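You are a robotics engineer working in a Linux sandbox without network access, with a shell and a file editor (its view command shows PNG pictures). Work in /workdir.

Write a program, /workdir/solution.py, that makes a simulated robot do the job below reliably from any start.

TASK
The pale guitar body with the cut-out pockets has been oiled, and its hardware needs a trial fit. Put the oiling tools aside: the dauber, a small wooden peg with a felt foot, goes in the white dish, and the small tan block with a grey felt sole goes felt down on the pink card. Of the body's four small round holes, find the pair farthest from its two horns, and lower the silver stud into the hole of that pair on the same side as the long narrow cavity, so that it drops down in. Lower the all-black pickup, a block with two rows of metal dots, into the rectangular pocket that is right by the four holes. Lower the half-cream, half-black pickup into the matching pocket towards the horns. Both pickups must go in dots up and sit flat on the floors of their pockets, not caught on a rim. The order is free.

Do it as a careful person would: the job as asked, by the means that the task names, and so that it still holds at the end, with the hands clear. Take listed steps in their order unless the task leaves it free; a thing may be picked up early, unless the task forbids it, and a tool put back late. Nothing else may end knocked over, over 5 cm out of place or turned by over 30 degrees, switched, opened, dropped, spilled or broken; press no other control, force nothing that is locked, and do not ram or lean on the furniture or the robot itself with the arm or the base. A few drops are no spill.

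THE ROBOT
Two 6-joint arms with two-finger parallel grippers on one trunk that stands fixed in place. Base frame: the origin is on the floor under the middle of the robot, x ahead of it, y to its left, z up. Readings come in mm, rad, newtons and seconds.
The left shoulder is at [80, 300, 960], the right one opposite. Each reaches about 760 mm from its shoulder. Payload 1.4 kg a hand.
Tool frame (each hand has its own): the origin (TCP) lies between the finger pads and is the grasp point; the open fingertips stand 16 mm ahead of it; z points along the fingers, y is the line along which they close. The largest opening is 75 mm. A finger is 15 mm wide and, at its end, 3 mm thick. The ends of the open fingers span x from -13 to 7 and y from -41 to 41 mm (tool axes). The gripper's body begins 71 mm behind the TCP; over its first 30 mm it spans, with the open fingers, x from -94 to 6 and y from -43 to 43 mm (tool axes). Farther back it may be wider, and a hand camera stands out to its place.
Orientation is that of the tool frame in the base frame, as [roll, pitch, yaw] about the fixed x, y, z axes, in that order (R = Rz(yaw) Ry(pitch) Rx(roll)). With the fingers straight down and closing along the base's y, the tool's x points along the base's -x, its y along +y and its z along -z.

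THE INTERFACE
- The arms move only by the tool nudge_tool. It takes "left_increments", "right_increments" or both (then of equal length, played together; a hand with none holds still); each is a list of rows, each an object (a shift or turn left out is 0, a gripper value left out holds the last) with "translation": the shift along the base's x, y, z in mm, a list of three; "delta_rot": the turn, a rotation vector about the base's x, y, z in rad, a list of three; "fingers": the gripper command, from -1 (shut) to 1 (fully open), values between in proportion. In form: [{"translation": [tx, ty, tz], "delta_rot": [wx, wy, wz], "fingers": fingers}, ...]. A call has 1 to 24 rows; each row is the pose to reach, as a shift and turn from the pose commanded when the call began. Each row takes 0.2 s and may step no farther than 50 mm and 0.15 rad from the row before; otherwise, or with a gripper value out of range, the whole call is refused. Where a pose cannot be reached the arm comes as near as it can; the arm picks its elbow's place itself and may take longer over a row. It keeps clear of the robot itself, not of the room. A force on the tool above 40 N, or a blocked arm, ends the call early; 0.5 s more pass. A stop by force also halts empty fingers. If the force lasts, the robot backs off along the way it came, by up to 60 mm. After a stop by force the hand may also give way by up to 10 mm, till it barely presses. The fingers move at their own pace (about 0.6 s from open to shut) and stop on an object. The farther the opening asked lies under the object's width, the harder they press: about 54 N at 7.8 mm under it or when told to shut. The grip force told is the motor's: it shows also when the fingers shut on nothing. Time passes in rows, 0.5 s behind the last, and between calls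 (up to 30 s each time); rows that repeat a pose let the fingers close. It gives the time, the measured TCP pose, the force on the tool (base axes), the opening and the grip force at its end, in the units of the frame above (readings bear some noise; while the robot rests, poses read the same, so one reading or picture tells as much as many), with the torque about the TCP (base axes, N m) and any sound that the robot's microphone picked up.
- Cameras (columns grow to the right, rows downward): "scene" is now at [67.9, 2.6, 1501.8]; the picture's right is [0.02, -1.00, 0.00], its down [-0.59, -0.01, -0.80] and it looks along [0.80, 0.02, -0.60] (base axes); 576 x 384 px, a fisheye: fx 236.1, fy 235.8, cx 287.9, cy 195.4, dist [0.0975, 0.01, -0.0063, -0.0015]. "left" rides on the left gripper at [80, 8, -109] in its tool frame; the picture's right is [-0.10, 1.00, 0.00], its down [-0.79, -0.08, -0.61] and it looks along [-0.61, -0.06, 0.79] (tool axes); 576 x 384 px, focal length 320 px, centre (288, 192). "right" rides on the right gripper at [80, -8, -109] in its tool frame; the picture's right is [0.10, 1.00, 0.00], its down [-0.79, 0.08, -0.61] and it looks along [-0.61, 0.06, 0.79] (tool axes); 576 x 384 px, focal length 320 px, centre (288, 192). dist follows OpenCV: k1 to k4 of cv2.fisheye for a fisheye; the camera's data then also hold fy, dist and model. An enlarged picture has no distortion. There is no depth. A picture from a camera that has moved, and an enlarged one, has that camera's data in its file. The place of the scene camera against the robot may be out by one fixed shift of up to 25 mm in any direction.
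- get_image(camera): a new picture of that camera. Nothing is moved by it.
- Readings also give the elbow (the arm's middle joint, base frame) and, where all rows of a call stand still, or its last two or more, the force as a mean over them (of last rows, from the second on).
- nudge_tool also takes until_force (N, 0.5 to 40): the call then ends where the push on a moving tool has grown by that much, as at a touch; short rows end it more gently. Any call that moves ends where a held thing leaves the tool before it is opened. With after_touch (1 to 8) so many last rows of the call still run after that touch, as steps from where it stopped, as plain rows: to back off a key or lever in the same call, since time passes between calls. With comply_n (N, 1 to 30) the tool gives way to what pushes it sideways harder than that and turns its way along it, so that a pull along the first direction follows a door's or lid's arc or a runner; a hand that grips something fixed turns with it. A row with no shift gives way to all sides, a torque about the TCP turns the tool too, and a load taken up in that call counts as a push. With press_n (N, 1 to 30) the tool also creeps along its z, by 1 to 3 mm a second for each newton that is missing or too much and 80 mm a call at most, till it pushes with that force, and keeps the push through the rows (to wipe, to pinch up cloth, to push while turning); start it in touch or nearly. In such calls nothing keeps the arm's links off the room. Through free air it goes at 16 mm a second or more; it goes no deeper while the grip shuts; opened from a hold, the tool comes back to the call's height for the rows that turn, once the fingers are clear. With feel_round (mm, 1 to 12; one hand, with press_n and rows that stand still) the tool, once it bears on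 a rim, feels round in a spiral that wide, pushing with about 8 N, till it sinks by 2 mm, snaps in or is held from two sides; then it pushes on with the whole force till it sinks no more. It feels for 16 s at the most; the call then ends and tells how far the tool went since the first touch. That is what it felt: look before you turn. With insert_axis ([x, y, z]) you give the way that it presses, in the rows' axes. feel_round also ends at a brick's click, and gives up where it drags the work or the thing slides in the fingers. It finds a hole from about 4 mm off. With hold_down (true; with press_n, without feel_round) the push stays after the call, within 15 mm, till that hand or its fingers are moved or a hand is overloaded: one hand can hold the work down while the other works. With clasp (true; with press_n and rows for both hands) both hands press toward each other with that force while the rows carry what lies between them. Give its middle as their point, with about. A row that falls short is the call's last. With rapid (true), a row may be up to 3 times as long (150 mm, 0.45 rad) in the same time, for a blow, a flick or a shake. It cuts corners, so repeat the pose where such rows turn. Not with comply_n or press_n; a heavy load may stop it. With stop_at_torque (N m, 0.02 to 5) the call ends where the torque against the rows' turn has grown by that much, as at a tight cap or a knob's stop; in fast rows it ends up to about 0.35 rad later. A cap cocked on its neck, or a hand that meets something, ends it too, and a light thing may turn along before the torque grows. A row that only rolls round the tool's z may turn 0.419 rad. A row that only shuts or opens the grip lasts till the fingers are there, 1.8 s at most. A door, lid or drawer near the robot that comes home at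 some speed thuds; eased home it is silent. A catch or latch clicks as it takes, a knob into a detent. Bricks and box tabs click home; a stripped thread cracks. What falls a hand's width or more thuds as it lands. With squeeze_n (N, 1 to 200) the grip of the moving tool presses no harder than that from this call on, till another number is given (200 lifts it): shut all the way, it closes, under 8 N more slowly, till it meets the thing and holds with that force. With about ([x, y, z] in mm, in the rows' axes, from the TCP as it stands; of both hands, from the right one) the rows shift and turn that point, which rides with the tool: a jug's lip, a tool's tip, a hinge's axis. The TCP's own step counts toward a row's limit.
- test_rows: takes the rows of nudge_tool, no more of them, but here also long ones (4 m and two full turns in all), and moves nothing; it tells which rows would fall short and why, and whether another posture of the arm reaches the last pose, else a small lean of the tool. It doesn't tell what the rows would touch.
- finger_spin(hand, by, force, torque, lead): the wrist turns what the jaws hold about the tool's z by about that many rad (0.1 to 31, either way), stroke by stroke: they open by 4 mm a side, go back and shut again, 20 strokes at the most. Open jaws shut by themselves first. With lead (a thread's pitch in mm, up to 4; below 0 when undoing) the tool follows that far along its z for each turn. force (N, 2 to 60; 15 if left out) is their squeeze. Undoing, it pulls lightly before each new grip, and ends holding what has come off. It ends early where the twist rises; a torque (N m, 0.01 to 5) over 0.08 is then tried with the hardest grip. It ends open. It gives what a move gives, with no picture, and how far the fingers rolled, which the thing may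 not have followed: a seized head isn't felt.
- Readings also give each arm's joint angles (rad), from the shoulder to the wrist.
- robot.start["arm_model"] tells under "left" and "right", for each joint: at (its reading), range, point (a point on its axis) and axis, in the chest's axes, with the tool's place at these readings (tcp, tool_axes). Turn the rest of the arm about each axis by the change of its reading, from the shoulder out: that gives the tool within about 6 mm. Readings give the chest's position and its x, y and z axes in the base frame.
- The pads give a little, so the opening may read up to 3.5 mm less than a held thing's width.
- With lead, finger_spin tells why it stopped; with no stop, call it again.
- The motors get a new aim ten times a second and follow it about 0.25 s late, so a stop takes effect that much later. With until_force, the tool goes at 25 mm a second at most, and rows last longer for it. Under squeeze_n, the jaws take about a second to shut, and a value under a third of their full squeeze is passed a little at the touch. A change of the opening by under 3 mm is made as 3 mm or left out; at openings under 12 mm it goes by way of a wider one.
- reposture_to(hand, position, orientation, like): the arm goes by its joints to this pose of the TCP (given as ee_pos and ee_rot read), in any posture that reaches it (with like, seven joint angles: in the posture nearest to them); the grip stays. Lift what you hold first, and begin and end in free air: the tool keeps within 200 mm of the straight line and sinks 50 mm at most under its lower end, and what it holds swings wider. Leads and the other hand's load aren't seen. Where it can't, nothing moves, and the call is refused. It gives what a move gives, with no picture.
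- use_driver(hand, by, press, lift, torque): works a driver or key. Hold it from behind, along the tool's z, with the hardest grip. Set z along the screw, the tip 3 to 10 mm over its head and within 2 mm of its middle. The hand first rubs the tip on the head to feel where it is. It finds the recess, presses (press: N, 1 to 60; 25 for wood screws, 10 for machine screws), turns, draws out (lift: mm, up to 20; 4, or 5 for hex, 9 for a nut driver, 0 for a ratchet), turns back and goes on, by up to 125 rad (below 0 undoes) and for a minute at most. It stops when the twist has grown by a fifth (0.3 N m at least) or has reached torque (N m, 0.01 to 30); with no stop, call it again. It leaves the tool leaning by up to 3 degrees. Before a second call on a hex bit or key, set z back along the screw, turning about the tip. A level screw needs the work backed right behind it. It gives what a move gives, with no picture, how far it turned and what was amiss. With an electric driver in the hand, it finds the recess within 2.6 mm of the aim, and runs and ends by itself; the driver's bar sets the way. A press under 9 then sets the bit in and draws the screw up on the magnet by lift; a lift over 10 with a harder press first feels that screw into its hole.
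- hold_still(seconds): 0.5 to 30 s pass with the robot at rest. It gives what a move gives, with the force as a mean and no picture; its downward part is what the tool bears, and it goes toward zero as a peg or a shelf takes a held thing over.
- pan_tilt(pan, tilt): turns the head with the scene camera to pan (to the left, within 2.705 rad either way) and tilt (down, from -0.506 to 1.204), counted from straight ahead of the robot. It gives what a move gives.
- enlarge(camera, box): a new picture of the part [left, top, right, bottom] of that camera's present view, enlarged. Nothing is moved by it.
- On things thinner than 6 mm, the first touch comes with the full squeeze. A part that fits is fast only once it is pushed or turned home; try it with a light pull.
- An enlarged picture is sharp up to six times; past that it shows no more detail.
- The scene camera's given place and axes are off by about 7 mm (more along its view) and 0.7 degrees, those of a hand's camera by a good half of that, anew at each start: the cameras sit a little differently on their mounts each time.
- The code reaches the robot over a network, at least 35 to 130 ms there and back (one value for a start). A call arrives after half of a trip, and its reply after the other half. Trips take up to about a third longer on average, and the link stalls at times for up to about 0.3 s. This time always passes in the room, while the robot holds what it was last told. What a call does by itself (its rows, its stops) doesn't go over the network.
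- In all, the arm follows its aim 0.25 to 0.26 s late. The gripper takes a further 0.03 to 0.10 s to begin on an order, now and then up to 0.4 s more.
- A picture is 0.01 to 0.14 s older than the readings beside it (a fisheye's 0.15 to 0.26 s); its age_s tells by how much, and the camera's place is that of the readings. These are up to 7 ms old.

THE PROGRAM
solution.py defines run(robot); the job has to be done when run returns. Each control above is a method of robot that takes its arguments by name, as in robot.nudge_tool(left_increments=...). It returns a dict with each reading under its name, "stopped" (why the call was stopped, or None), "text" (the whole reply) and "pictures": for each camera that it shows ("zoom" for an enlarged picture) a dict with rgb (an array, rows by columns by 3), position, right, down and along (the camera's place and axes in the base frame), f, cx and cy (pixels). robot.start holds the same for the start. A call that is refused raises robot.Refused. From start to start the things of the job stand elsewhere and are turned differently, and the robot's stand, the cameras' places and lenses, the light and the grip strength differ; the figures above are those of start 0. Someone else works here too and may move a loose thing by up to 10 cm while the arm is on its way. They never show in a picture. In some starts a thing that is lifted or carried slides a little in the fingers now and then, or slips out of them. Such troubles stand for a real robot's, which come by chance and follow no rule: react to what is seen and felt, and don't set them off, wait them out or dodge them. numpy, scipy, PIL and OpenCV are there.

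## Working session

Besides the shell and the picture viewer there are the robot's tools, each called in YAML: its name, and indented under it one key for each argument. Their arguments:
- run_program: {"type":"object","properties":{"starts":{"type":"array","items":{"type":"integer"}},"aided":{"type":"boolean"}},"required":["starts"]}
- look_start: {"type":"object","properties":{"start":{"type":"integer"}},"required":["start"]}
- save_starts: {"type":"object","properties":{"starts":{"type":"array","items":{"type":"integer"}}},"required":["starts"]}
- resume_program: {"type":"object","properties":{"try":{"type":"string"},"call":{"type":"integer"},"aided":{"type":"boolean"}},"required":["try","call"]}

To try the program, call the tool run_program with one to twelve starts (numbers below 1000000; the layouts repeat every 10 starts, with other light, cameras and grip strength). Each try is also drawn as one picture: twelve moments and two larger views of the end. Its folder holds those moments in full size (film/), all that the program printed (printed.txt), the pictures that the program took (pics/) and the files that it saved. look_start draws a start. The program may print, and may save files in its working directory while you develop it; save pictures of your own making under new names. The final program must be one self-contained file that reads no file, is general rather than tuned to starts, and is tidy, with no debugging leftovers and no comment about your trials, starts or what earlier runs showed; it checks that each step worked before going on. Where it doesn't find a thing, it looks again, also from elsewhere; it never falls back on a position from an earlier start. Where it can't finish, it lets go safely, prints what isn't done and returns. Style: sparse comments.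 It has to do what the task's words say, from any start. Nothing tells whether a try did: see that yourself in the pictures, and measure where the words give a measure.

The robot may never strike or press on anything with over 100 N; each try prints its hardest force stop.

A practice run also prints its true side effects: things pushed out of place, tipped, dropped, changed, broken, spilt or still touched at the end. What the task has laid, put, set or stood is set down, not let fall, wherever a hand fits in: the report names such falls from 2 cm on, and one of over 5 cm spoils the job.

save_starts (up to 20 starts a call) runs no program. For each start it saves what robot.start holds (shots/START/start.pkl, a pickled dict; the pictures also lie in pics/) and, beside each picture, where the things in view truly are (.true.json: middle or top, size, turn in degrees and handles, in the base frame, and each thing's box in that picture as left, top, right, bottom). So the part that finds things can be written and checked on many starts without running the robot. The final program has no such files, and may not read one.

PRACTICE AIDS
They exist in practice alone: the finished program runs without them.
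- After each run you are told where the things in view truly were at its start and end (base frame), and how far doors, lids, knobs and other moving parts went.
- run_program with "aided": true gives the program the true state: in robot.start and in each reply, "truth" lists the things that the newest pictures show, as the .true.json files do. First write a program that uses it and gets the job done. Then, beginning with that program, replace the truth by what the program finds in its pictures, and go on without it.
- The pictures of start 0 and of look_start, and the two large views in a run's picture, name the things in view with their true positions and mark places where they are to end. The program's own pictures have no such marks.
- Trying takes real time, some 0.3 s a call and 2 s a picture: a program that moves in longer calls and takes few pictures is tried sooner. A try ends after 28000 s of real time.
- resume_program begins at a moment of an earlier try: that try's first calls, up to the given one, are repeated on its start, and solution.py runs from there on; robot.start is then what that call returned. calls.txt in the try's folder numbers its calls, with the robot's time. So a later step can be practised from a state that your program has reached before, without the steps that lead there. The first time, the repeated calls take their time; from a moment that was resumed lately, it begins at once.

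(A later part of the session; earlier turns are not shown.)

run_program:
  starts: [131,132,133,134,135,136,137,138,139,140]
  aided: false

```text
start 131: the program ran to its end; ended at 593 s after 447 calls; force stops 0; side effects: none; picture: runs/079_start131/film.png
truly, at the start (base frame, mm): bridge stud middle [550.0, -250.0, 918.0], turned -90.0 degrees; lower tailpiece hole top [522.0, 28.0, 916.0], turned -15.0 degrees; felt oil dauber middle [564.0, -163.0, 943.0], turned -90.0 degrees; felt waxing block middle [530.0, 140.0, 958.0], turned -90.0 degrees; build card middle [460.0, 447.0, 901.0], turned 138.0 degrees; black pickup middle [567.0, 328.0, 910.0], turned -121.0 degrees; bridge pickup pocket top [563.0, -55.0, 924.0], turned -90.0 degrees; cream striped pickup middle [460.0, -270.0, 910.0], turned -90.0 degrees; neck pickup pocket top [564.0, -153.0, 924.0], turned -90.0 degrees; tool drawer middle [600.0, 370.0, 740.0], slid to 0.0 (shut 0.0, open 360.0); hardware drawer middle [600.0, -410.0, 740.0], slid to 0.0 (shut 0.0, open 360.0); guitar body middle [569.0, -56.0, 921.0], turned -90.0 degrees; drilled stud holder middle [705.0, -400.0, 911.0], turned -108.0 degrees; clamp drawer middle [600.0, -20.0, 740.0], slid to 0.0 (shut 0.0, open 360.0)
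truly, at the end (base frame, mm): bridge stud middle [522.0, 28.0, 934.0], turned -60.0 degrees; lower tailpiece hole top [522.0, 28.0, 916.0], turned -15.0 degrees; felt oil dauber middle [504.0, -418.0, 936.0], turned -119.0 degrees; white oil dish middle [501.0, -419.0, 918.0], turned 48.0 degrees; felt waxing block middle [460.0, 449.0, 918.0], turned -42.0 degrees; build card middle [460.0, 447.0, 901.0], turned 138.0 degrees; black pickup middle [564.0, -57.0, 934.0], turned -89.0 degrees; bridge pickup pocket top [563.0, -55.0, 924.0], turned -90.0 degrees; cream striped pickup middle [567.0, -155.0, 934.0], turned -88.0 degrees; neck pickup pocket top [564.0, -153.0, 924.0], turned -90.0 degrees
truly, parts that move: tool drawer slides from 0 (shut) to 360 (open) mm: 0 at the start, 0 to 0 on the way, 0 at the end; hardware drawer slides from 0 (shut) to 360 (open) mm: 0 at the start, 0 to 0 on the way, 0 at the end; clamp drawer slides from 0 (shut) to 360 (open) mm: 0 at the start, 0 to 0 on the way, 0 at the end; maple board middle fret slides from 0 (shut) to 2 (open) mm: 0 at the start, 0 to 0 on the way, 0 at the end; rosewood board middle fret slides from 0 (shut) to 2 (open) mm: 0 at the start, 0 to 0 on the way, 0 at the end; bench scale tare button slides from 0 (shut) to 2 (open) mm: -0 at the start, -0 to -0 on the way, -0 at the end
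the cream and black pickup is not where it was
the left arm was stopped: stopped in row 9 (left hand): the held thing left the tool; the commanded pose is now the measured one
the black pickup slipped out of the fingers
Everything is in place.

start 132: the program ran to its end; ended at 432 s after 351 calls; force stops 0; side effects: none; picture: runs/079_start132/film.png
truly, at the start (base frame, mm): bridge stud middle [550.0, -250.0, 918.0], turned -90.0 degrees; lower tailpiece hole top [522.0, 28.0, 916.0], turned -15.0 degrees; felt oil dauber middle [564.0, -163.0, 943.0], turned -90.0 degrees; felt waxing block middle [530.0, 140.0, 958.0], turned -90.0 degrees; black pickup middle [474.0, 311.0, 910.0], turned -49.0 degrees; bridge pickup pocket top [563.0, -55.0, 924.0], turned -90.0 degrees; cream striped pickup middle [460.0, -270.0, 910.0], turned -90.0 degrees; neck pickup pocket top [564.0, -153.0, 924.0], turned -90.0 degrees; tool drawer middle [600.0, 370.0, 740.0], slid to 0.0 (shut 0.0, open 360.0); hardware drawer middle [600.0, -410.0, 740.0], slid to 0.0 (shut 0.0, open 360.0); guitar body middle [569.0, -56.0, 921.0], turned -90.0 degrees; drilled stud holder middle [705.0, -400.0, 911.0], turned -108.0 degrees; clamp drawer middle [600.0, -20.0, 740.0], slid to 0.0 (shut 0.0, open 360.0)
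truly, at the end (base frame, mm): bridge stud middle [522.0, 28.0, 934.0], turned -60.0 degrees; lower tailpiece hole top [522.0, 28.0, 916.0], turned -15.0 degrees; felt oil dauber middle [539.0, -420.0, 936.0], turned -119.0 degrees; white oil dish middle [538.0, -420.0, 918.0], turned -34.0 degrees; felt waxing block middle [543.0, 436.0, 918.0], turned -58.0 degrees; build card middle [542.0, 436.0, 901.0], turned -59.0 degrees; black pickup middle [563.0, -54.0, 934.0], turned -89.0 degrees; bridge pickup pocket top [563.0, -55.0, 924.0], turned -90.0 degrees; cream striped pickup middle [567.0, -154.0, 934.0], turned -88.0 degrees; neck pickup pocket top [564.0, -153.0, 924.0], turned -90.0 degrees; wooden mallet middle [712.0, 505.0, 930.0], turned 88.0 degrees
truly, parts that move: tool drawer slides from 0 (shut) to 360 (open) mm: 0 at the start, 0 to 0 on the way, 0 at the end; hardware drawer slides from 0 (shut) to 360 (open) mm: 0 at the start, 0 to 0 on the way, 0 at the end; clamp drawer slides from 0 (shut) to 360 (open) mm: 0 at the start, 0 to 0 on the way, 0 at the end; maple board middle fret slides from 0 (shut) to 2 (open) mm: 0 at the start, 0 to 0 on the way, 0 at the end; rosewood board middle fret slides from 0 (shut) to 2 (open) mm: 0 at the start, 0 to 0 on the way, 0 at the end; bench scale tare button slides from 0 (shut) to 2 (open) mm: -0 at the start, -0 to -0 on the way, -0 at the end
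Everything is in place.

start 133: the program ran to its end; ended at 452 s after 372 calls; force stops 0; side effects: none; picture: runs/079_start133/film.png
truly, at the start (base frame, mm): lower tailpiece hole top [572.0, 78.0, 916.0], turned -15.0 degrees; felt oil dauber middle [614.0, -113.0, 943.0], turned -90.0 degrees; white oil dish middle [636.0, -332.0, 918.0], turned 49.0 degrees; felt waxing block middle [580.0, 190.0, 958.0], turned -90.0 degrees; build card middle [488.0, 367.0, 901.0], turned -72.0 degrees; bridge pickup pocket top [613.0, -5.0, 924.0], turned -90.0 degrees; cream striped pickup middle [510.0, -220.0, 910.0], turned -90.0 degrees; neck pickup pocket top [614.0, -103.0, 924.0], turned -90.0 degrees; hardware drawer middle [650.0, -360.0, 740.0], slid to 0.0 (shut 0.0, open 360.0); tool drawer middle [650.0, 420.0, 740.0], slid to 0.0 (shut 0.0, open 360.0); guitar body middle [619.0, -6.0, 921.0], turned -90.0 degrees; drilled stud holder middle [755.0, -350.0, 911.0], turned -108.0 degrees; clamp drawer middle [650.0, 30.0, 740.0], slid to 0.0 (shut 0.0, open 360.0)
truly, at the end (base frame, mm): bridge stud middle [572.0, 78.0, 935.0], turned -63.0 degrees; lower tailpiece hole top [572.0, 78.0, 916.0], turned -15.0 degrees; felt oil dauber middle [639.0, -331.0, 936.0], turned -111.0 degrees; white oil dish middle [636.0, -332.0, 918.0], turned 49.0 degrees; felt waxing block middle [490.0, 367.0, 918.0], turned -72.0 degrees; build card middle [490.0, 367.0, 901.0], turned -72.0 degrees; black pickup middle [617.0, -2.0, 934.0], turned 91.0 degrees; bridge pickup pocket top [613.0, -5.0, 924.0], turned -90.0 degrees; cream striped pickup middle [619.0, -104.0, 934.0], turned -88.0 degrees; neck pickup pocket top [614.0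, -103.0, 924.0], turned -90.0 degrees
truly, parts that move: hardware drawer slides from 0 (shut) to 360 (open) mm: 0 at the start, 0 to 0 on the way, 0 at the end; tool drawer slides from 0 (shut) to 360 (open) mm: 0 at the start, 0 to 0 on the way, 0 at the end; clamp drawer slides from 0 (shut) to 360 (open) mm: 0 at the start, 0 to 0 on the way, 0 at the end; maple board middle fret slides from 0 (shut) to 2 (open) mm: 0 at the start, 0 to 0 on the way, 0 at the end; rosewood board middle fret slides from 0 (shut) to 2 (open) mm: 0 at the start, 0 to 0 on the way, 0 at the end; bench scale tare button slides from 0 (shut) to 2 (open) mm: -0 at the start, -0 to -0 on the way, -0 at the end
Everything is in place.

start 134: the program ran to its end; ended at 437 s after 356 calls; force stops 0; side effects: none; picture: runs/079_start134/film.png
truly, at the start (base frame, mm): lower tailpiece hole top [572.0, 78.0, 916.0], turned -15.0 degrees; felt oil dauber middle [614.0, -113.0, 943.0], turned -90.0 degrees; felt waxing block middle [580.0, 190.0, 958.0], turned -90.0 degrees; build card middle [502.0, 415.0, 901.0], turned 172.0 degrees; black pickup middle [593.0, 260.0, 910.0], turned 95.0 degrees; bridge pickup pocket top [613.0, -5.0, 924.0], turned -90.0 degrees; cream striped pickup middle [510.0, -220.0, 910.0], turned -90.0 degrees; neck pickup pocket top [614.0, -103.0, 924.0], turned -90.0 degrees; hardware drawer middle [650.0, -360.0, 740.0], slid to 0.0 (shut 0.0, open 360.0); tool drawer middle [650.0, 420.0, 740.0], slid to 0.0 (shut 0.0, open 360.0); guitar body middle [619.0, -6.0, 921.0], turned -90.0 degrees; drilled stud holder middle [755.0, -350.0, 911.0], turned -108.0 degrees; clamp drawer middle [650.0, 30.0, 740.0], slid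 to 0.0 (shut 0.0, open 360.0)
truly, at the end (base frame, mm): bridge stud middle [572.0, 78.0, 934.0], turned -64.0 degrees; lower tailpiece hole top [572.0, 78.0, 916.0], turned -15.0 degrees; felt oil dauber middle [603.0, -400.0, 936.0], turned -118.0 degrees; white oil dish middle [599.0, -400.0, 918.0], turned 128.0 degrees; felt waxing block middle [503.0, 413.0, 918.0], turned -7.0 degrees; build card middle [502.0, 415.0, 901.0], turned 173.0 degrees; black pickup middle [615.0, -6.0, 934.0], turned 91.0 degrees; bridge pickup pocket top [613.0, -5.0, 924.0], turned -90.0 degrees; cream striped pickup middle [616.0, -106.0, 934.0], turned -87.0 degrees; neck pickup pocket top [614.0, -103.0, 924.0], turned -90.0 degrees
truly, parts that move: hardware drawer slides from 0 (shut) to 360 (open) mm: 0 at the start, 0 to 0 on the way, 0 at the end; tool drawer slides from 0 (shut) to 360 (open) mm: 0 at the start, 0 to 0 on the way, 0 at the end; clamp drawer slides from 0 (shut) to 360 (open) mm: 0 at the start, 0 to 0 on the way, 0 at the end; maple board middle fret slides from 0 (shut) to 2 (open) mm: 0 at the start, 0 to 0 on the way, 0 at the end; bench scale tare button slides from 0 (shut) to 2 (open) mm: -0 at the start, -0 to -0 on the way, -0 at the end
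Everything is in place.

start 135: the program ran to its end; ended at 439 s after 364 calls; force stops 0; side effects: none; picture: runs/079_start135/film.png
truly, at the start (base frame, mm): lower tailpiece hole top [522.0, 28.0, 916.0], turned -15.0 degrees; felt oil dauber middle [564.0, -163.0, 943.0], turned -90.0 degrees; white oil dish middle [591.0, -431.0, 918.0], turned -80.0 degrees; felt waxing block middle [530.0, 140.0, 958.0], turned -90.0 degrees; build card middle [439.0, 428.0, 901.0], turned 177.0 degrees; black pickup middle [468.0, 315.0, 910.0], turned 127.0 degrees; bridge pickup pocket top [563.0, -55.0, 924.0], turned -90.0 degrees; cream striped pickup middle [460.0, -270.0, 910.0], turned -90.0 degrees; neck pickup pocket top [564.0, -153.0, 924.0], turned -90.0 degrees; tool drawer middle [600.0, 370.0, 740.0], slid to 0.0 (shut 0.0, open 360.0); hardware drawer middle [600.0, -410.0, 740.0], slid to 0.0 (shut 0.0, open 360.0); guitar body middle [569.0, -56.0, 921.0], turned -90.0 degrees; drilled stud holder middle [705.0, -400.0, 911.0], turned -108.0 degrees; clamp drawer middle [600.0, -20.0, 740.0], slid to 0.0 (shut 0.0, open 360.0)
truly, at the end (base frame, mm): bridge stud middle [522.0, 28.0, 934.0], turned -60.0 degrees; lower tailpiece hole top [522.0, 28.0, 916.0], turned -15.0 degrees; felt oil dauber middle [592.0, -430.0, 936.0], turned -120.0 degrees; white oil dish middle [591.0, -431.0, 918.0], turned -79.0 degrees; felt waxing block middle [441.0, 429.0, 918.0], turned -2.0 degrees; build card middle [439.0, 428.0, 901.0], turned 177.0 degrees; black pickup middle [564.0, -55.0, 934.0], turned 91.0 degrees; bridge pickup pocket top [563.0, -55.0, 924.0], turned -90.0 degrees; cream striped pickup middle [565.0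, -154.0, 934.0], turned -89.0 degrees; neck pickup pocket top [564.0, -153.0, 924.0], turned -90.0 degrees
truly, parts that move: tool drawer slides from 0 (shut) to 360 (open) mm: 0 at the start, 0 to 0 on the way, 0 at the end; hardware drawer slides from 0 (shut) to 360 (open) mm: 0 at the start, 0 to 0 on the way, 0 at the end; clamp drawer slides from 0 (shut) to 360 (open) mm: 0 at the start, 0 to 0 on the way, 0 at the end; maple board middle fret slides from 0 (shut) to 2 (open) mm: 0 at the start, 0 to 0 on the way, 0 at the end; bench scale tare button slides from 0 (shut) to 2 (open) mm: -0 at the start, -0 to -0 on the way, -0 at the end
Everything is in place.

start 136: the program ran to its end; ended at 470 s after 378 calls; force stops 0; side effects: none; picture: runs/079_start136/film.png
truly, at the start (base frame, mm): bridge stud middle [600.0, -300.0, 918.0], turned -90.0 degrees; lower tailpiece hole top [572.0, -22.0, 916.0], turned -15.0 degrees; felt oil dauber middle [614.0, -213.0, 943.0], turned -90.0 degrees; felt waxing block middle [580.0, 90.0, 958.0], turned -90.0 degrees; build card middle [633.0, 349.0, 901.0], turned 88.0 degrees; black pickup middle [686.0, 230.0, 910.0], turned -19.0 degrees; bridge pickup pocket top [613.0, -105.0, 924.0], turned -90.0 degrees; cream striped pickup middle [510.0, -320.0, 910.0], turned -90.0 degrees; neck pickup pocket top [614.0, -203.0, 924.0], turned -90.0 degrees; tool drawer middle [650.0, 320.0, 740.0], slid to 0.0 (shut 0.0, open 360.0); hardware drawer middle [650.0, -460.0, 740.0], slid to 0.0 (shut 0.0, open 360.0); guitar body middle [619.0, -106.0, 921.0], turned -90.0 degrees; clamp drawer middle [650.0, -70.0, 740.0], slid to 0.0 (shut 0.0, open 360.0); drilled stud holder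 middle [755.0, -450.0, 911.0], turned -108.0 degrees; wooden mallet middle [762.0, 455.0, 930.0], turned 88.0 degrees
truly, at the end (base frame, mm): lower tailpiece hole top [572.0, -22.0, 916.0], turned -15.0 degrees; felt oil dauber middle [638.0, -380.0, 936.0], turned -106.0 degrees; white oil dish middle [636.0, -383.0, 918.0], turned -77.0 degrees; felt waxing block middle [635.0, 348.0, 918.0], turned -92.0 degrees; build card middle [633.0, 349.0, 901.0], turned 88.0 degrees; black pickup middle [615.0, -106.0, 934.0], turned -89.0 degrees; bridge pickup pocket top [613.0, -105.0, 924.0], turned -90.0 degrees; cream striped pickup middle [616.0, -204.0, 934.0], turned -88.0 degrees; neck pickup pocket top [614.0, -203.0, 924.0], turned -90.0 degrees
truly, parts that move: tool drawer slides from 0 (shut) to 360 (open) mm: 0 at the start, 0 to 0 on the way, 0 at the end; hardware drawer slides from 0 (shut) to 360 (open) mm: 0 at the start, 0 to 0 on the way, 0 at the end; clamp drawer slides from 0 (shut) to 360 (open) mm: 0 at the start, 0 to 0 on the way, 0 at the end; maple board middle fret slides from 0 (shut) to 2 (open) mm: 0 at the start, 0 to 0 on the way, 0 at the end; bench scale tare button slides from 0 (shut) to 2 (open) mm: -0 at the start, -0 to -0 on the way, -0 at the end
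Everything is in place.

start 137: the program ran to its end; ended at 454 s after 383 calls; force stops 0; side effects: none; picture: runs/079_start137/film.png
truly, at the start (base frame, mm): bridge stud middle [550.0, -250.0, 918.0], turned -90.0 degrees; lower tailpiece hole top [522.0, 28.0, 916.0], turned -15.0 degrees; felt oil dauber middle [564.0, -163.0, 943.0], turned -90.0 degrees; white oil dish middle [497.0, -395.0, 918.0], turned -118.0 degrees; felt waxing block middle [530.0, 140.0, 958.0], turned -90.0 degrees; build card middle [482.0, 449.0, 901.0], turned 67.0 degrees; black pickup middle [612.0, 243.0, 910.0], turned 103.0 degrees; bridge pickup pocket top [563.0, -55.0, 924.0], turned -90.0 degrees; cream striped pickup middle [460.0, -270.0, 910.0], turned -90.0 degrees; neck pickup pocket top [564.0, -153.0, 924.0], turned -90.0 degrees; tool drawer middle [600.0, 370.0, 740.0], slid to 0.0 (shut 0.0, open 360.0); hardware drawer middle [600.0, -410.0, 740.0], slid to 0.0 (shut 0.0, open 360.0); guitar body middle [569.0, -56.0, 921.0], turned -90.0 degrees; drilled stud holder middle [705.0, -400.0, 911.0], turned -108.0 degrees; clamp drawer middle [600.0, -20.0, 740.0], slid to 0.0 (shut 0.0, open 360.0)
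truly, at the end (base frame, mm): bridge stud middle [522.0, 28.0, 935.0], turned -60.0 degrees; lower tailpiece hole top [522.0, 28.0, 916.0], turned -15.0 degrees; felt oil dauber middle [498.0, -395.0, 936.0], turned -117.0 degrees; white oil dish middle [497.0, -395.0, 918.0], turned -118.0 degrees; felt waxing block middle [483.0, 448.0, 918.0], turned -113.0 degrees; build card middle [482.0, 449.0, 901.0], turned 67.0 degrees; black pickup middle [562.0, -56.0, 934.0], turned 92.0 degrees; bridge pickup pocket top [563.0, -55.0, 924.0], turned -90.0 degrees; cream striped pickup middle [566.0, -155.0, 934.0], turned -89.0 degrees; neck pickup pocket top [564.0, -153.0, 924.0], turned -90.0 degrees
truly, parts that move: tool drawer slides from 0 (shut) to 360 (open) mm: 0 at the start, 0 to 0 on the way, 0 at the end; hardware drawer slides from 0 (shut) to 360 (open) mm: 0 at the start, 0 to 0 on the way, 0 at the end; clamp drawer slides from 0 (shut) to 360 (open) mm: 0 at the start, 0 to 0 on the way, 0 at the end; maple board middle fret slides from 0 (shut) to 2 (open) mm: 0 at the start, 0 to 0 on the way, 0 at the end; bench scale tare button slides from 0 (shut) to 2 (open) mm: -0 at the start, -0 to -0 on the way, -0 at the end
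Everything is in place.

start 138: the program ran to its end; ended at 449 s after 343 calls; force stops 0; side effects: none; picture: runs/079_start138/film.png
truly, at the start (base frame, mm): bridge stud middle [550.0, -200.0, 918.0], turned -90.0 degrees; lower tailpiece hole top [522.0, 78.0, 916.0], turned -15.0 degrees; felt oil dauber middle [564.0, -113.0, 943.0], turned -90.0 degrees; white oil dish middle [584.0, -450.0, 918.0], turned 3.0 degrees; felt waxing block middle [530.0, 190.0, 958.0], turned -90.0 degrees; build card middle [447.0, 302.0, 901.0], turned 76.0 degrees; black pickup middle [559.0, 351.0, 910.0], turned 31.0 degrees; bridge pickup pocket top [563.0, -5.0, 924.0], turned -90.0 degrees; cream striped pickup middle [460.0, -220.0, 910.0], turned -90.0 degrees; neck pickup pocket top [564.0, -103.0, 924.0], turned -90.0 degrees; hardware drawer middle [600.0, -360.0, 740.0], slid to 0.0 (shut 0.0, open 360.0); tool drawer middle [600.0, 420.0, 740.0], slid to 0.0 (shut 0.0, open 360.0); guitar body middle [569.0, -6.0, 921.0], turned -90.0 degrees; drilled stud holder middle [705.0, -350.0, 911.0], turned -108.0 degrees; clamp drawer middle [600.0, 30.0, 740.0], slid to 0.0 (shut 0.0, open 360.0)
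truly, at the end (base frame, mm): bridge stud middle [522.0, 78.0, 934.0], turned -61.0 degrees; lower tailpiece hole top [522.0, 78.0, 916.0], turned -15.0 degrees; felt oil dauber middle [586.0, -450.0, 936.0], turned -125.0 degrees; white oil dish middle [584.0, -450.0, 918.0], turned 3.0 degrees; felt waxing block middle [449.0, 302.0, 918.0], turned -104.0 degrees; build card middle [448.0, 302.0, 901.0], turned 76.0 degrees; black pickup middle [564.0, -5.0, 934.0], turned 91.0 degrees; bridge pickup pocket top [563.0, -5.0, 924.0], turned -90.0 degrees; cream striped pickup middle [566.0, -103.0, 934.0], turned -88.0 degrees; neck pickup pocket top [564.0, -103.0, 924.0], turned -90.0 degrees; wooden mallet middle [712.0, 555.0, 930.0], turned 88.0 degrees
truly, parts that move: hardware drawer slides from 0 (shut) to 360 (open) mm: 0 at the start, 0 to 0 on the way, 0 at the end; tool drawer slides from 0 (shut) to 360 (open) mm: 0 at the start, 0 to 0 on the way, 0 at the end; clamp drawer slides from 0 (shut) to 360 (open) mm: 0 at the start, 0 to 0 on the way, 0 at the end; maple board middle fret slides from 0 (shut) to 2 (open) mm: 0 at the start, 0 to 0 on the way, 0 at the end; rosewood board middle fret slides from 0 (shut) to 2 (open) mm: 0 at the start, 0 to 0 on the way, 0 at the end; bench scale tare button slides from 0 (shut) to 2 (open) mm: -0 at the start, -0 to -0 on the way, -0 at the end
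Everything is in place.

start 139: the program ran to its end; ended at 1207 s after 1032 calls; force stops 0; side effects: none; picture: runs/079_start139/film.png
truly, at the start (base frame, mm): lower tailpiece hole top [522.0, 28.0, 916.0], turned -15.0 degrees; felt oil dauber middle [564.0, -163.0, 943.0], turned -90.0 degrees; white oil dish middle [547.0, -370.0, 918.0], turned -52.0 degrees; felt waxing block middle [530.0, 140.0, 958.0], turned -90.0 degrees; build card middle [447.0, 485.0, 901.0], turned -134.0 degrees; black pickup middle [469.0, 287.0, 910.0], turned -159.0 degrees; bridge pickup pocket top [563.0, -55.0, 924.0], turned -90.0 degrees; cream striped pickup middle [460.0, -270.0, 910.0], turned -90.0 degrees; neck pickup pocket top [564.0, -153.0, 924.0], turned -90.0 degrees; tool drawer middle [600.0, 370.0, 740.0], slid to 0.0 (shut 0.0, open 360.0); hardware drawer middle [600.0, -410.0, 740.0], slid to 0.0 (shut 0.0, open 360.0); guitar body middle [569.0, -56.0, 921.0], turned -90.0 degrees; drilled stud holder middle [705.0, -400.0, 911.0], turned -108.0 degrees; clamp drawer middle [600.0, -20.0, 740.0], slid to 0.0 (shut 0.0, open 360.0)
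truly, at the end (base frame, mm): bridge stud middle [522.0, 28.0, 950.0], turned -60.0 degrees; lower tailpiece hole top [522.0, 28.0, 916.0], turned -15.0 degrees; felt oil dauber middle [549.0, -369.0, 936.0], turned -114.0 degrees; white oil dish middle [547.0, -370.0, 918.0], turned -52.0 degrees; felt waxing block middle [437.0, 486.0, 918.0], turned -129.0 degrees; build card middle [447.0, 485.0, 901.0], turned -134.0 degrees; black pickup middle [564.0, -56.0, 934.0], turned -90.0 degrees; bridge pickup pocket top [563.0, -55.0, 924.0], turned -90.0 degrees; cream striped pickup middle [565.0, -155.0, 934.0], turned -89.0 degrees; neck pickup pocket top [564.0, -153.0, 924.0], turned -90.0 degrees
truly, parts that move: tool drawer slides from 0 (shut) to 360 (open) mm: 0 at the start, 0 to 0 on the way, 0 at the end; hardware drawer slides from 0 (shut) to 360 (open) mm: 0 at the start, 0 to 0 on the way, 0 at the end; clamp drawer slides from 0 (shut) to 360 (open) mm: 0 at the start, 0 to 0 on the way, 0 at the end; maple board middle fret slides from 0 (shut) to 2 (open) mm: 0 at the start, 0 to 0 on the way, 0 at the end; rosewood board middle fret slides from 0 (shut) to 2 (open) mm: 0 at the start, 0 to 0 on the way, 0 at the end; bench scale tare button slides from 0 (shut) to 2 (open) mm: -0 at the start, -0 to -0 on the way, -0 at the end
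the left hand's camera does not find its bearings
the left hand's camera does not find its bearings
the left hand's camera does not find its bearings
the left hand's camera does not find its bearings
the fingers did not close on the stud
the fingers did not close on the stud
the fingers did not close on the stud
the fingers did not close on the stud
the fingers did not close on the stud
the fingers did not close on the stud
the fingers did not close on the stud
the fingers did not close on the stud
the fingers did not close on the stud
the fingers did not close on the stud
the fingers did not close on the stud
the fingers did not close on the stud
the fingers did not close on the stud
the fingers did not close on the stud
the fingers did not close on the stud
the fingers do not get round the black pickup
the black pickup does not lie in the fingers as it should
the fingers did not close on the black pickup
the black pickup does not lie in the fingers as it should
the fingers did not close on the black pickup
Not in place: stud

start 140: the program ran to its end; ended at 523 s after 415 calls; force stops 0; side effects: none; picture: runs/079_start140/film.png
truly, at the start (base frame, mm): bridge stud middle [600.0, -250.0, 918.0], turned -90.0 degrees; lower tailpiece hole top [572.0, 28.0, 916.0], turned -15.0 degrees; felt oil dauber middle [614.0, -163.0, 943.0], turned -90.0 degrees; white oil dish middle [670.0, -356.0, 918.0], turned 178.0 degrees; felt waxing block middle [580.0, 140.0, 958.0], turned -90.0 degrees; build card middle [491.0, 444.0, 901.0], turned -108.0 degrees; black pickup middle [562.0, 267.0, 910.0], turned 22.0 degrees; bridge pickup pocket top [613.0, -55.0, 924.0], turned -90.0 degrees; cream striped pickup middle [510.0, -270.0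, 910.0], turned -90.0 degrees; neck pickup pocket top [614.0, -153.0, 924.0], turned -90.0 degrees; tool drawer middle [650.0, 370.0, 740.0], slid to 0.0 (shut 0.0, open 360.0); hardware drawer middle [650.0, -410.0, 740.0], slid to 0.0 (shut 0.0, open 360.0); drilled stud holder middle [755.0, -400.0, 911.0], turned -108.0 degrees; guitar body middle [619.0, -56.0, 921.0], turned -90.0 degrees; clamp drawer middle [650.0, -20.0, 740.0], slid to 0.0 (shut 0.0, open 360.0)
truly, at the end (base frame, mm): bridge stud middle [572.0, 28.0, 934.0], turned -62.0 degrees; lower tailpiece hole top [572.0, 28.0, 916.0], turned -15.0 degrees; felt oil dauber middle [671.0, -356.0, 936.0], turned -108.0 degrees; white oil dish middle [670.0, -356.0, 918.0], turned 178.0 degrees; felt waxing block middle [492.0, 445.0, 918.0], turned -108.0 degrees; build card middle [492.0, 444.0, 901.0], turned -108.0 degrees; black pickup middle [614.0, -55.0, 934.0], turned 91.0 degrees; bridge pickup pocket top [613.0, -55.0, 924.0], turned -90.0 degrees; cream striped pickup middle [616.0, -156.0, 934.0], turned -88.0 degrees; neck pickup pocket top [614.0, -153.0, 924.0], turned -90.0 degrees
truly, parts that move: tool drawer slides from 0 (shut) to 360 (open) mm: 0 at the start, 0 to 0 on the way, 0 at the end; hardware drawer slides from 0 (shut) to 360 (open) mm: 0 at the start, 0 to 0 on the way, 0 at the end; clamp drawer slides from 0 (shut) to 360 (open) mm: 0 at the start, 0 to 0 on the way, 0 at the end; maple board middle fret slides from 0 (shut) to 2 (open) mm: 0 at the start, 0 to 0 on the way, 0 at the end; rosewood board middle fret slides from 0 (shut) to 2 (open) mm: 0 at the start, 0 to 0 on the way, 0 at the end; bench scale tare button slides from 0 (shut) to 2 (open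) mm: -0 at the start, -0 to -0 on the way, -0 at the end
Everything is in place.
```

```bash
cd /workdir/runs/079_start139; ls | head; ls pics | wc -l; sed -n 1,60p calls.txt | cut -c1-200; cat /workdir/dev/parts/f_world.py | sed -n 1,260p
```

```text
calls.txt
film
film.png
pics
printed.txt
solution.py
1098
1 2.0 s nudge_tool
2 6.0 s nudge_tool
3 7.7 s nudge_tool
4 11.7 s nudge_tool
5 12.9 s pan_tilt
6 13.0 s get_image
7 13.2 s enlarge
8 13.3 s enlarge
9 13.4 s enlarge
10 13.5 s enlarge
11 17.9 s enlarge
12 18.0 s enlarge
13 18.2 s enlarge
14 20.8 s enlarge
15 21.0 s enlarge
16 26.7 s enlarge
17 27.0 s enlarge
18 32.1 s enlarge
19 32.4 s enlarge
20 33.6 s enlarge
21 34.7 s enlarge
22 37.4 s enlarge
23 43.1 s nudge_tool
24 45.3 s nudge_tool
25 45.4 s get_image
26 46.8 s nudge_tool
27 46.9 s get_image
28 48.3 s nudge_tool
29 48.4 s get_image
30 50.1 s nudge_tool
31 55.5 s nudge_tool
32 57.2 s nudge_tool
33 58.3 s pan_tilt
34 58.4 s get_image
35 58.5 s enlarge
36 58.6 s enlarge
37 58.7 s enlarge
38 58.8 s enlarge
39 59.8 s enlarge
40 60.0 s enlarge
41 60.2 s enlarge
42 60.6 s enlarge
43 60.9 s enlarge
44 61.0 s enlarge
45 61.2 s enlarge
46 66.7 s nudge_tool
47 68.9 s nudge_tool
48 69.0 s get_image
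49 70.4 s nudge_tool
50 70.4 s get_image
51 72.0 s nudge_tool
52 72.0 s get_image
53 73.5 s nudge_tool
54 78.8 s nudge_tool
55 80.8 s nudge_tool
56 81.9 s pan_tilt
57 81.9 s get_image
58 82.0 s enlarge
59 82.1 s enlarge
60 82.3 s enlarge


# ---------------------------------------------------------------- what stands where

class World:
    """The bench as the head camera and the hand cameras see it."""

    CORNER, CELLS = np.array([320.0, -740.0]), (300, 740)  # the mapped area, 2 mm to the cell

    def __init__(self, robot):
        self.robot = robot
        self.things = make_things()
        self.dish = self.things[5]
        self.guitar = self.lens = self.plan = None
        self.pan, self.eye_errors = 0.0, {}
        cells = np.indices(self.CELLS).transpose(1, 2, 0)
        self.grid = np.dstack([self.CORNER + 2.0 * cells, np.full(self.CELLS, BENCH)])

    def ground(self, points):
        cell = np.clip(apply(inv(self.guitar), points)[..., :2] + 250.5, 0, 499).astype(int)
        return RELIEF[cell[..., 0], cell[..., 1]]

    def heights(self, margin, but=None):
        """Height map of the guitar and the known things, widened by the margin."""
        heights = self.ground(self.grid)
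        for thing in self.things:
            if thing.T is not None and thing is not but:
                points = apply(thing.T, thing.shape.points)
                corners = ((points[:, :2] - self.CORNER)[:, ::-1] / 2).round().astype(np.int32)
                patch = cv2.fillConvexPoly(np.zeros_like(heights), cv2.convexHull(corners), points[:, 2].max())
                heights = np.maximum(heights, patch)
        return widened(heights, margin / 2)

    def cell(self, points):
        cell = np.clip((points[..., :2] - self.CORNER) / 2 + 0.5, 0, np.array(self.CELLS) - 1).astype(int)
        return cell[..., 0], cell[..., 1]

    def taken(self, heights):
        """Map of where the bench is not bare."""
        tint = self.plan.sample(self.plan.tint, self.plan.pixels(apply(inv(self.plan.told), self.grid)))
        return np.uint8((np.abs(tint) > [0.45, 0.06, 0.08]).any(2) | (heights > BENCH + 1))

    def clearance(self, heights, points):
        return (points[..., 2] - heights[self.cell(points)]).min()

    def guitar_model(self, view, T):
        tall = [apply(thing.T, thing.shape.points) for thing in self.things if thing.T is not None]
        hidden = view.cover([apply(T @ inv(self.guitar), points) for points in tall if points[:, 2].max() > TOP + 3])
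        return Edges(view, T, *GUITAR_EDGES, hidden)

    def model(self, thing, near, depth=np.inf):
        """A thing's edges up to that depth behind its middle, less those that are hidden while it is near that pose."""
        def edges(view, T):
            points, directions, shades = thing.shape.outline(view, T)
            camera = T @ inv(near)
            eye, at = inv(camera)[:3, 3], apply(near, points)
            rays = at[:, None] + unit(eye - at)[:, None] * np.arange(5.0, 120, 4)[:, None]
            seen = (self.ground(rays) < rays[..., 2] + 1).all(1) & (points[:, :2] @ unit(inv(T)[:2, 3]) > -depth)
            if self.dish.T is not None and thing is not self.dish:
                wall = np.abs(np.linalg.norm(rays[..., :2] - self.dish.T[:2, 3], axis=2) - 35) < 3
                seen &= ~(wall & (rays[..., 2] < BENCH + DISH_HEIGHT)).any(1)
            nearer = np.linalg.norm((near[:3, 3] - eye)[:2]) - 15
            before = [apply(camera @ other.T, other.shape.points) for other in self.things
                      if other.T is not None and other is not thing and other.grips
                      and (np.linalg.norm((other.T[:3, 3] - eye)[:2]) < nearer or other.T[2, 3] > near[2, 3] + 1)]
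            return Edges(view, T, points[seen], directions[seen], shades[seen], view.cover(before))
        return edges

    # ---- head camera

    @property
    def eye_error(self):
        return self.eye_errors.get(self.pan, np.eye(4))

    def aim_head(self, pan):
        self.pan = pan
        self.robot.pan_tilt(pan=pan, tilt=0.8)
        self.lens = self.robot.get_image(camera="scene")["pictures"]["scene"]

    def head_view(self, centre, reach):
        """Enlarged picture of the head camera round a point."""
        lens = self.lens
        eye = View(lens).told @ self.eye_error
        seen = apply(inv(eye), centre)
        K = np.array([[lens["f"], 0, lens["cx"]], [0, lens["fy"], lens["cy"]], [0, 0, 1]])
        middle = cv2.fisheye.distortPoints((seen[:2] / seen[2]).reshape(1, 1, 2), K, np.array(lens["dist"]))[0, 0]
        half = max(1.05 * lens["f"] * reach / np.linalg.norm(seen), 36)
        middle = np.clip(middle, half, np.array(lens["rgb"].shape[1::-1]) - half)
        reply = self.robot.enlarge(camera="scene", box=[int(v) for v in np.r_[middle - half, middle + half]])
        return View(reply["pictures"]["zoom"])

    def take_tiles(self):
        return [self.head_view(np.array([580.0, y, BENCH]), 270) for y in (-150, 150, -480, 480)]

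    def plan_view(self, tiles, eye):
        """The tiles joined into one picture that looks straight down, a millimetre of bench to the pixel."""
        strips = []
        for first in range(0, 2 * self.CELLS[0] + 60, 60):
            x, y = np.mgrid[first:first + 60, :2 * self.CELLS[1]] + self.CORNER[:, None, None]
            seen = apply(inv(eye), np.dstack([x, y, np.full(x.shape, BENCH)]))
            total, weights = 0, 1e-6
            for tile in tiles:
                pixels = tile.pixels(seen)
                inset = np.clip(np.minimum(pixels, tile.size - 1 - pixels).min(-1), 0, None)
                weight = (inset * (tile.sample(tile.hidden, pixels) == 0))[..., None] ** 4
                total, weights = total + weight * tile.sample(tile.rgb, pixels), weights + weight
            strips.append(np.uint8(total / weights + 0.5))
        cy, cx = eye[:2, 3] - self.CORNER + 0.5
        view = View({"rgb": np.vstack(strips), "f": eye[2, 3] - BENCH, "cx": cx, "cy": cy, "position": eye[:3, 3],
                     "right": [0, 1, 0], "down": [1, 0, 0], "along": [0, 0, -1]})
        view.hidden = widened(np.uint8(~view.rgb.any(2)), 3)
        view.measure_tints(np.s_[140:420:4, 140:-140:4])
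        return view

    def match_guitar(self, plan):
        """Rough pose of the guitar, from sliding and turning its outline over the plan view."""
        cells = self.grid[::2, ::2] + [0, 0, TOP - BENCH]
        light = plan.sample(cv2.GaussianBlur(plan.tint[..., 0], (0, 0), 4), plan.pixels(apply(inv(plan.told), cells)))
        slope = np.dstack(np.gradient(light))
        slope = cv2.GaussianBlur(slope / (np.linalg.norm(slope, axis=2, keepdims=True) + 0.03), (0, 0), 1.2)
        slope = np.pad(slope, ((60, 60), (60, 60), (0, 0)))
        matches = []
        for yaw in np.arange(0, 360, 4) * DEG:
            points, directions = (part @ turn(yaw * UP).T for part in GUITAR_EDGES[:2])
            pattern = np.zeros((121, 121, 2), np.float32)
            np.add.at(pattern, tuple((points[:, :2].T / 4 + 60.5).astype(int)), np.cross(directions, UP)[:, :2])
            merit = cv2.matchTemplate(slope, pattern, cv2.TM_CCORR)
            matches.append((merit.max(), pose(cells[np.unravel_index(merit.argmax(), merit.shape)], yaw * UP)))
        return max(matches, key=lambda match: match[0])[1]

    def survey(self):
        """Looks over the whole bench. At each new pan the guitar, level and of known size, corrects the camera."""
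        tiles = self.take_tiles()
        eye, before = tiles[0].told @ self.eye_error, self.guitar
        for anew in (before is None, True):
            guess = self.match_guitar(self.plan_view(tiles, eye)) if anew else before
            camera, shift = (0.02, 10) if self.pan in self.eye_errors else (1, 3 if anew else 0.1)
            prior = spread([20 * camera] * 3, [0.7 * DEG * camera] * 3,
                           [shift, shift, 0.01], [1e-5, 1e-5, min(shift, 4) * DEG])
            found = fit(tiles[:2], self.guitar_model, lambda x: inv(nudged(eye, x[:6])) @ nudged(guess, x[6:]),
                        prior, [14, 14, 10, 10, 8, 6, 4, 3, 2])
            if found.share > 0.7:
                break
        else:
            raise Failed("the guitar body is not to be seen")
        self.eye_errors[self.pan] = inv(tiles[0].told) @ nudged(eye, found.x[:6])
        self.guitar = nudged(guess, found.x[6:])
        self.plan = self.plan_view(tiles, tiles[0].told @ self.eye_error)
        for thing in self.things:
            if thing.T is not None and thing.T[2, 3] > BENCH + 8:  # it rides on the guitar
                thing.T = self.guitar @ inv(before) @ thing.T

    def candidates(self, thing, plan, leeway):
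        """Poses at which the plan view has the thing's colours, the likeliest first."""
        step = 1 if thing.foot < 10 else 2
        spots = np.dstack([self.grid[..., :2], widened(self.ground(self.grid), thing.foot / 2)])[::step, ::step]
        seen = apply(inv(plan.told), spots).astype(np.float32)
        turns = [turn(yaw * UP) for yaw in np.arange(0, max(thing.period, DEG), 15 * DEG)]
        merit = np.zeros((len(turns), *spots.shape[:2]), np.float32)
        for points, tint, weight in thing.probes:
            likeness = plan.likeness(*TINTS[tint], leeway if weight > 0 else 1)
            for k, R in enumerate(turns):
                for offset in np.float32(points @ R.T @ plan.told[:3, :3]):
                    merit[k] += weight / len(points) * plan.sample(likeness, plan.pixels(seen + offset))
        best, found = merit.max(0), []
        for _ in range(16):
            at = np.unravel_index(best.argmax(), best.shape)
            found.append((best[at], pose(spots[at], turns[merit[(slice(None), *at)].argmax()])))
            best[np.linalg.norm(spots[..., :2] - spots[at][:2], axis=2) < 11] = -1
        return found

    def refine(self, thing, T, view, eye, reach=6):
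        """The thing's pose on its support near T, and the share of its edges that the view shows there."""
        scale = view.f / np.linalg.norm(T[:3, 3] - eye[:3, 3])
        prior = spread([reach, reach, 0.1], [1e-4, 1e-4, 8 * DEG if thing.period else 1e-4])
        problem = [view], self.model(thing, T), lambda x: inv(eye) @ nudged(T, x), prior
        fits = [fit(*problem, NEAR[4:])]
        fits += [fit(*problem, NEAR[2:], (int(reach * scale) + 2, 2), np.r_[np.zeros(5), yaw * DEG])
                 for yaw in ((0, 6, -6) if thing.period else (0,))]
        found = max(fits, key=lambda one: one.hits)
        return nudged(T, found.x), found.share * (found.hits > 12)

    def inspect(self, thing, T, arm):
        if arm:
            return self.refine(thing, T, self.hand_view(arm, apply(T, 2 * thing.shape.points)), arm.tool @ arm.mount)
        view = self.head_view(T[:3, 3], 90)
        return self.refine(thing, T, view, view.told @ self.eye_error)

    def search(self, thing, plan, leeway, arm=None):
        others = [one.T for one in self.things if one is not thing and one.T is not None and one.grips and thing.grips]
        rated = []
        for merit, T in self.candidates(thing, plan, leeway):
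            T, share = self.refine(thing, T, plan, plan.told)
            if merit > 0.2 and share > 0.4 and all(np.linalg.norm((T - other)[:3, 3]) > 19 for other in others):
                rated.append((merit + 2 * share, T))
        rated.sort(key=lambda entry: -entry[0])
        guesses = [T for rating, T in rated if rating > rated[0][0] - 0.45]
        return self.confirm(thing, guesses, 0.75 if arm else 0.6, arm)

    def confirm(self, thing, guesses, least, arm=None):
        """Sets the thing's pose by the guess that a close look, with the head's or a hand's camera, bears out best."""
        thing.T = None
        for guess in guesses:
            T, share = self.inspect(thing, guess, arm) if least < 0.93 else (None, 0)
            if share > least:
                thing.T, least = T, share + 0.08
        return thing.T is not None

    def evidence(self, thing):
        """How far each pixel of the plan view speaks for each of the thing's tints, and where new ones gather."""
        plan = self.plan
        same = np.min([plan.likeness(old.tint, (0.2, 0.05, 0.05)) for old in thing.plans], 0)
        tints = np.dstack([plan.likeness(*TINTS[tint], 1.5) for tint in thing.shape.tints])
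        known = plan.cover([apply(inv(plan.told) @ one.T, one.shape.points) for one in self.things
                            if one.T is not None and one.grips and one is not thing])
        news, spots = cv2.GaussianBlur(tints[..., 0] * (1 - same) * (1 - 0.5 * known), (0, 0), 8), []
        least = max(0.4 * news.max(), 0.12)
        while news.max() > least and len(spots) < 3:
            row, column = np.unravel_index(news.argmax(), news.shape)
            cv2.circle(news, (int(column), int(row)), 45, 0, -1)
            spot = np.r_[self.CORNER + (row, column), BENCH]
            spots.append(spot + (plan.told[:3, 3] - spot) * 20 / plan.f)
        return 1.5 * tints - 0.5 * tints.sum(2, keepdims=True) - 0.3 * same[..., None] - 0.1, spots

    def overlap(self, thing, T, evidence, reach=0):
        """How much of the evidence the thing covers at best within reach of T, and its pose then."""
        plan, seen = self.plan, inv(self.plan.told) @ T
        corner = plan.pixels(apply(seen, thing.shape.middle)).round() - 60
        patch = plan.sample(evidence, corner - reach + np.indices((121 + 2 * reach,) * 2).T)
        merit = cv2.matchTemplate(patch, thing.shape.stencil(plan, seen, corner, 121), cv2.TM_CCORR)
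        shift = np.array(np.unravel_index(merit.argmax(), merit.shape)) - reach
        return merit.max(), pose(np.r_[shift * seen[2, 3] / plan.f, 0]) @ T

    def rests(self, thing, T, heights):
        """The poses on the head camera's line of sight through T at which the thing comes to lie on something."""
        ray = self.plan.told[:3, 3] - apply(T, thing.shape.middle)
        skin = apply(T, thing.shape.skin)
        shifts = np.outer(np.arange(BENCH - 2, TOP + 40) - skin[:, 2].min(), ray / ray[2])
        free = np.array([self.clearance(heights, skin + shift) > -0.5 for shift in shifts])
        return [pose(shift) @ T for shift in shifts[1:][free[1:] & ~free[:-1]]]

    def refine_fallen(self, thing, T, view, heights):
        """The thing's pose near T in any attitude, and the share of its edges that the view shows there."""
        eye, middle = view.told @ self.eye_error, pose(thing.shape.middle)
        ray = unit(eye[:3, 3] - T[:3, 3])
        for depth, reaches in ((7, [12, 12] + NEAR[:-1]), (1.5, NEAR[4:])):
            prior = spread([3] * 3, [10 * DEG] * 3) + (depth ** 2 - 9) * np.outer(*[np.r_[ray, 0, 0, 0]] * 2)
            found = fit([view], self.model(thing, T), lambda x: inv(eye) @ nudged(T @ middle, x) @ inv(middle),
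                        prior, reaches)
            T = nudged(T @ middle, found.x) @ inv(middle)
            T = min(self.rests(thing, T, heights), key=lambda rest: abs(rest[2, 3] - T[2, 3]), default=T)
        return T, found.share * (found.hits > 40)

    def search_fallen(self, thing, known):
        """Looks for the thing near its known poses, and in every attitude where its colour has newly turned up."""
        evidence, spots = self.evidence(thing)
        heights = -widened(-self.heights(0, but=thing), 2)
        views = [(self.head_view(T[:3, 3], 110), [thing.swivelled(T, yaw * DEG) for yaw in range(-45, 46, 15)])
                 for T in known]
        views += [(self.head_view(thing.T[:3, 3], 110), [thing.T])] if thing.T is not None else []
```

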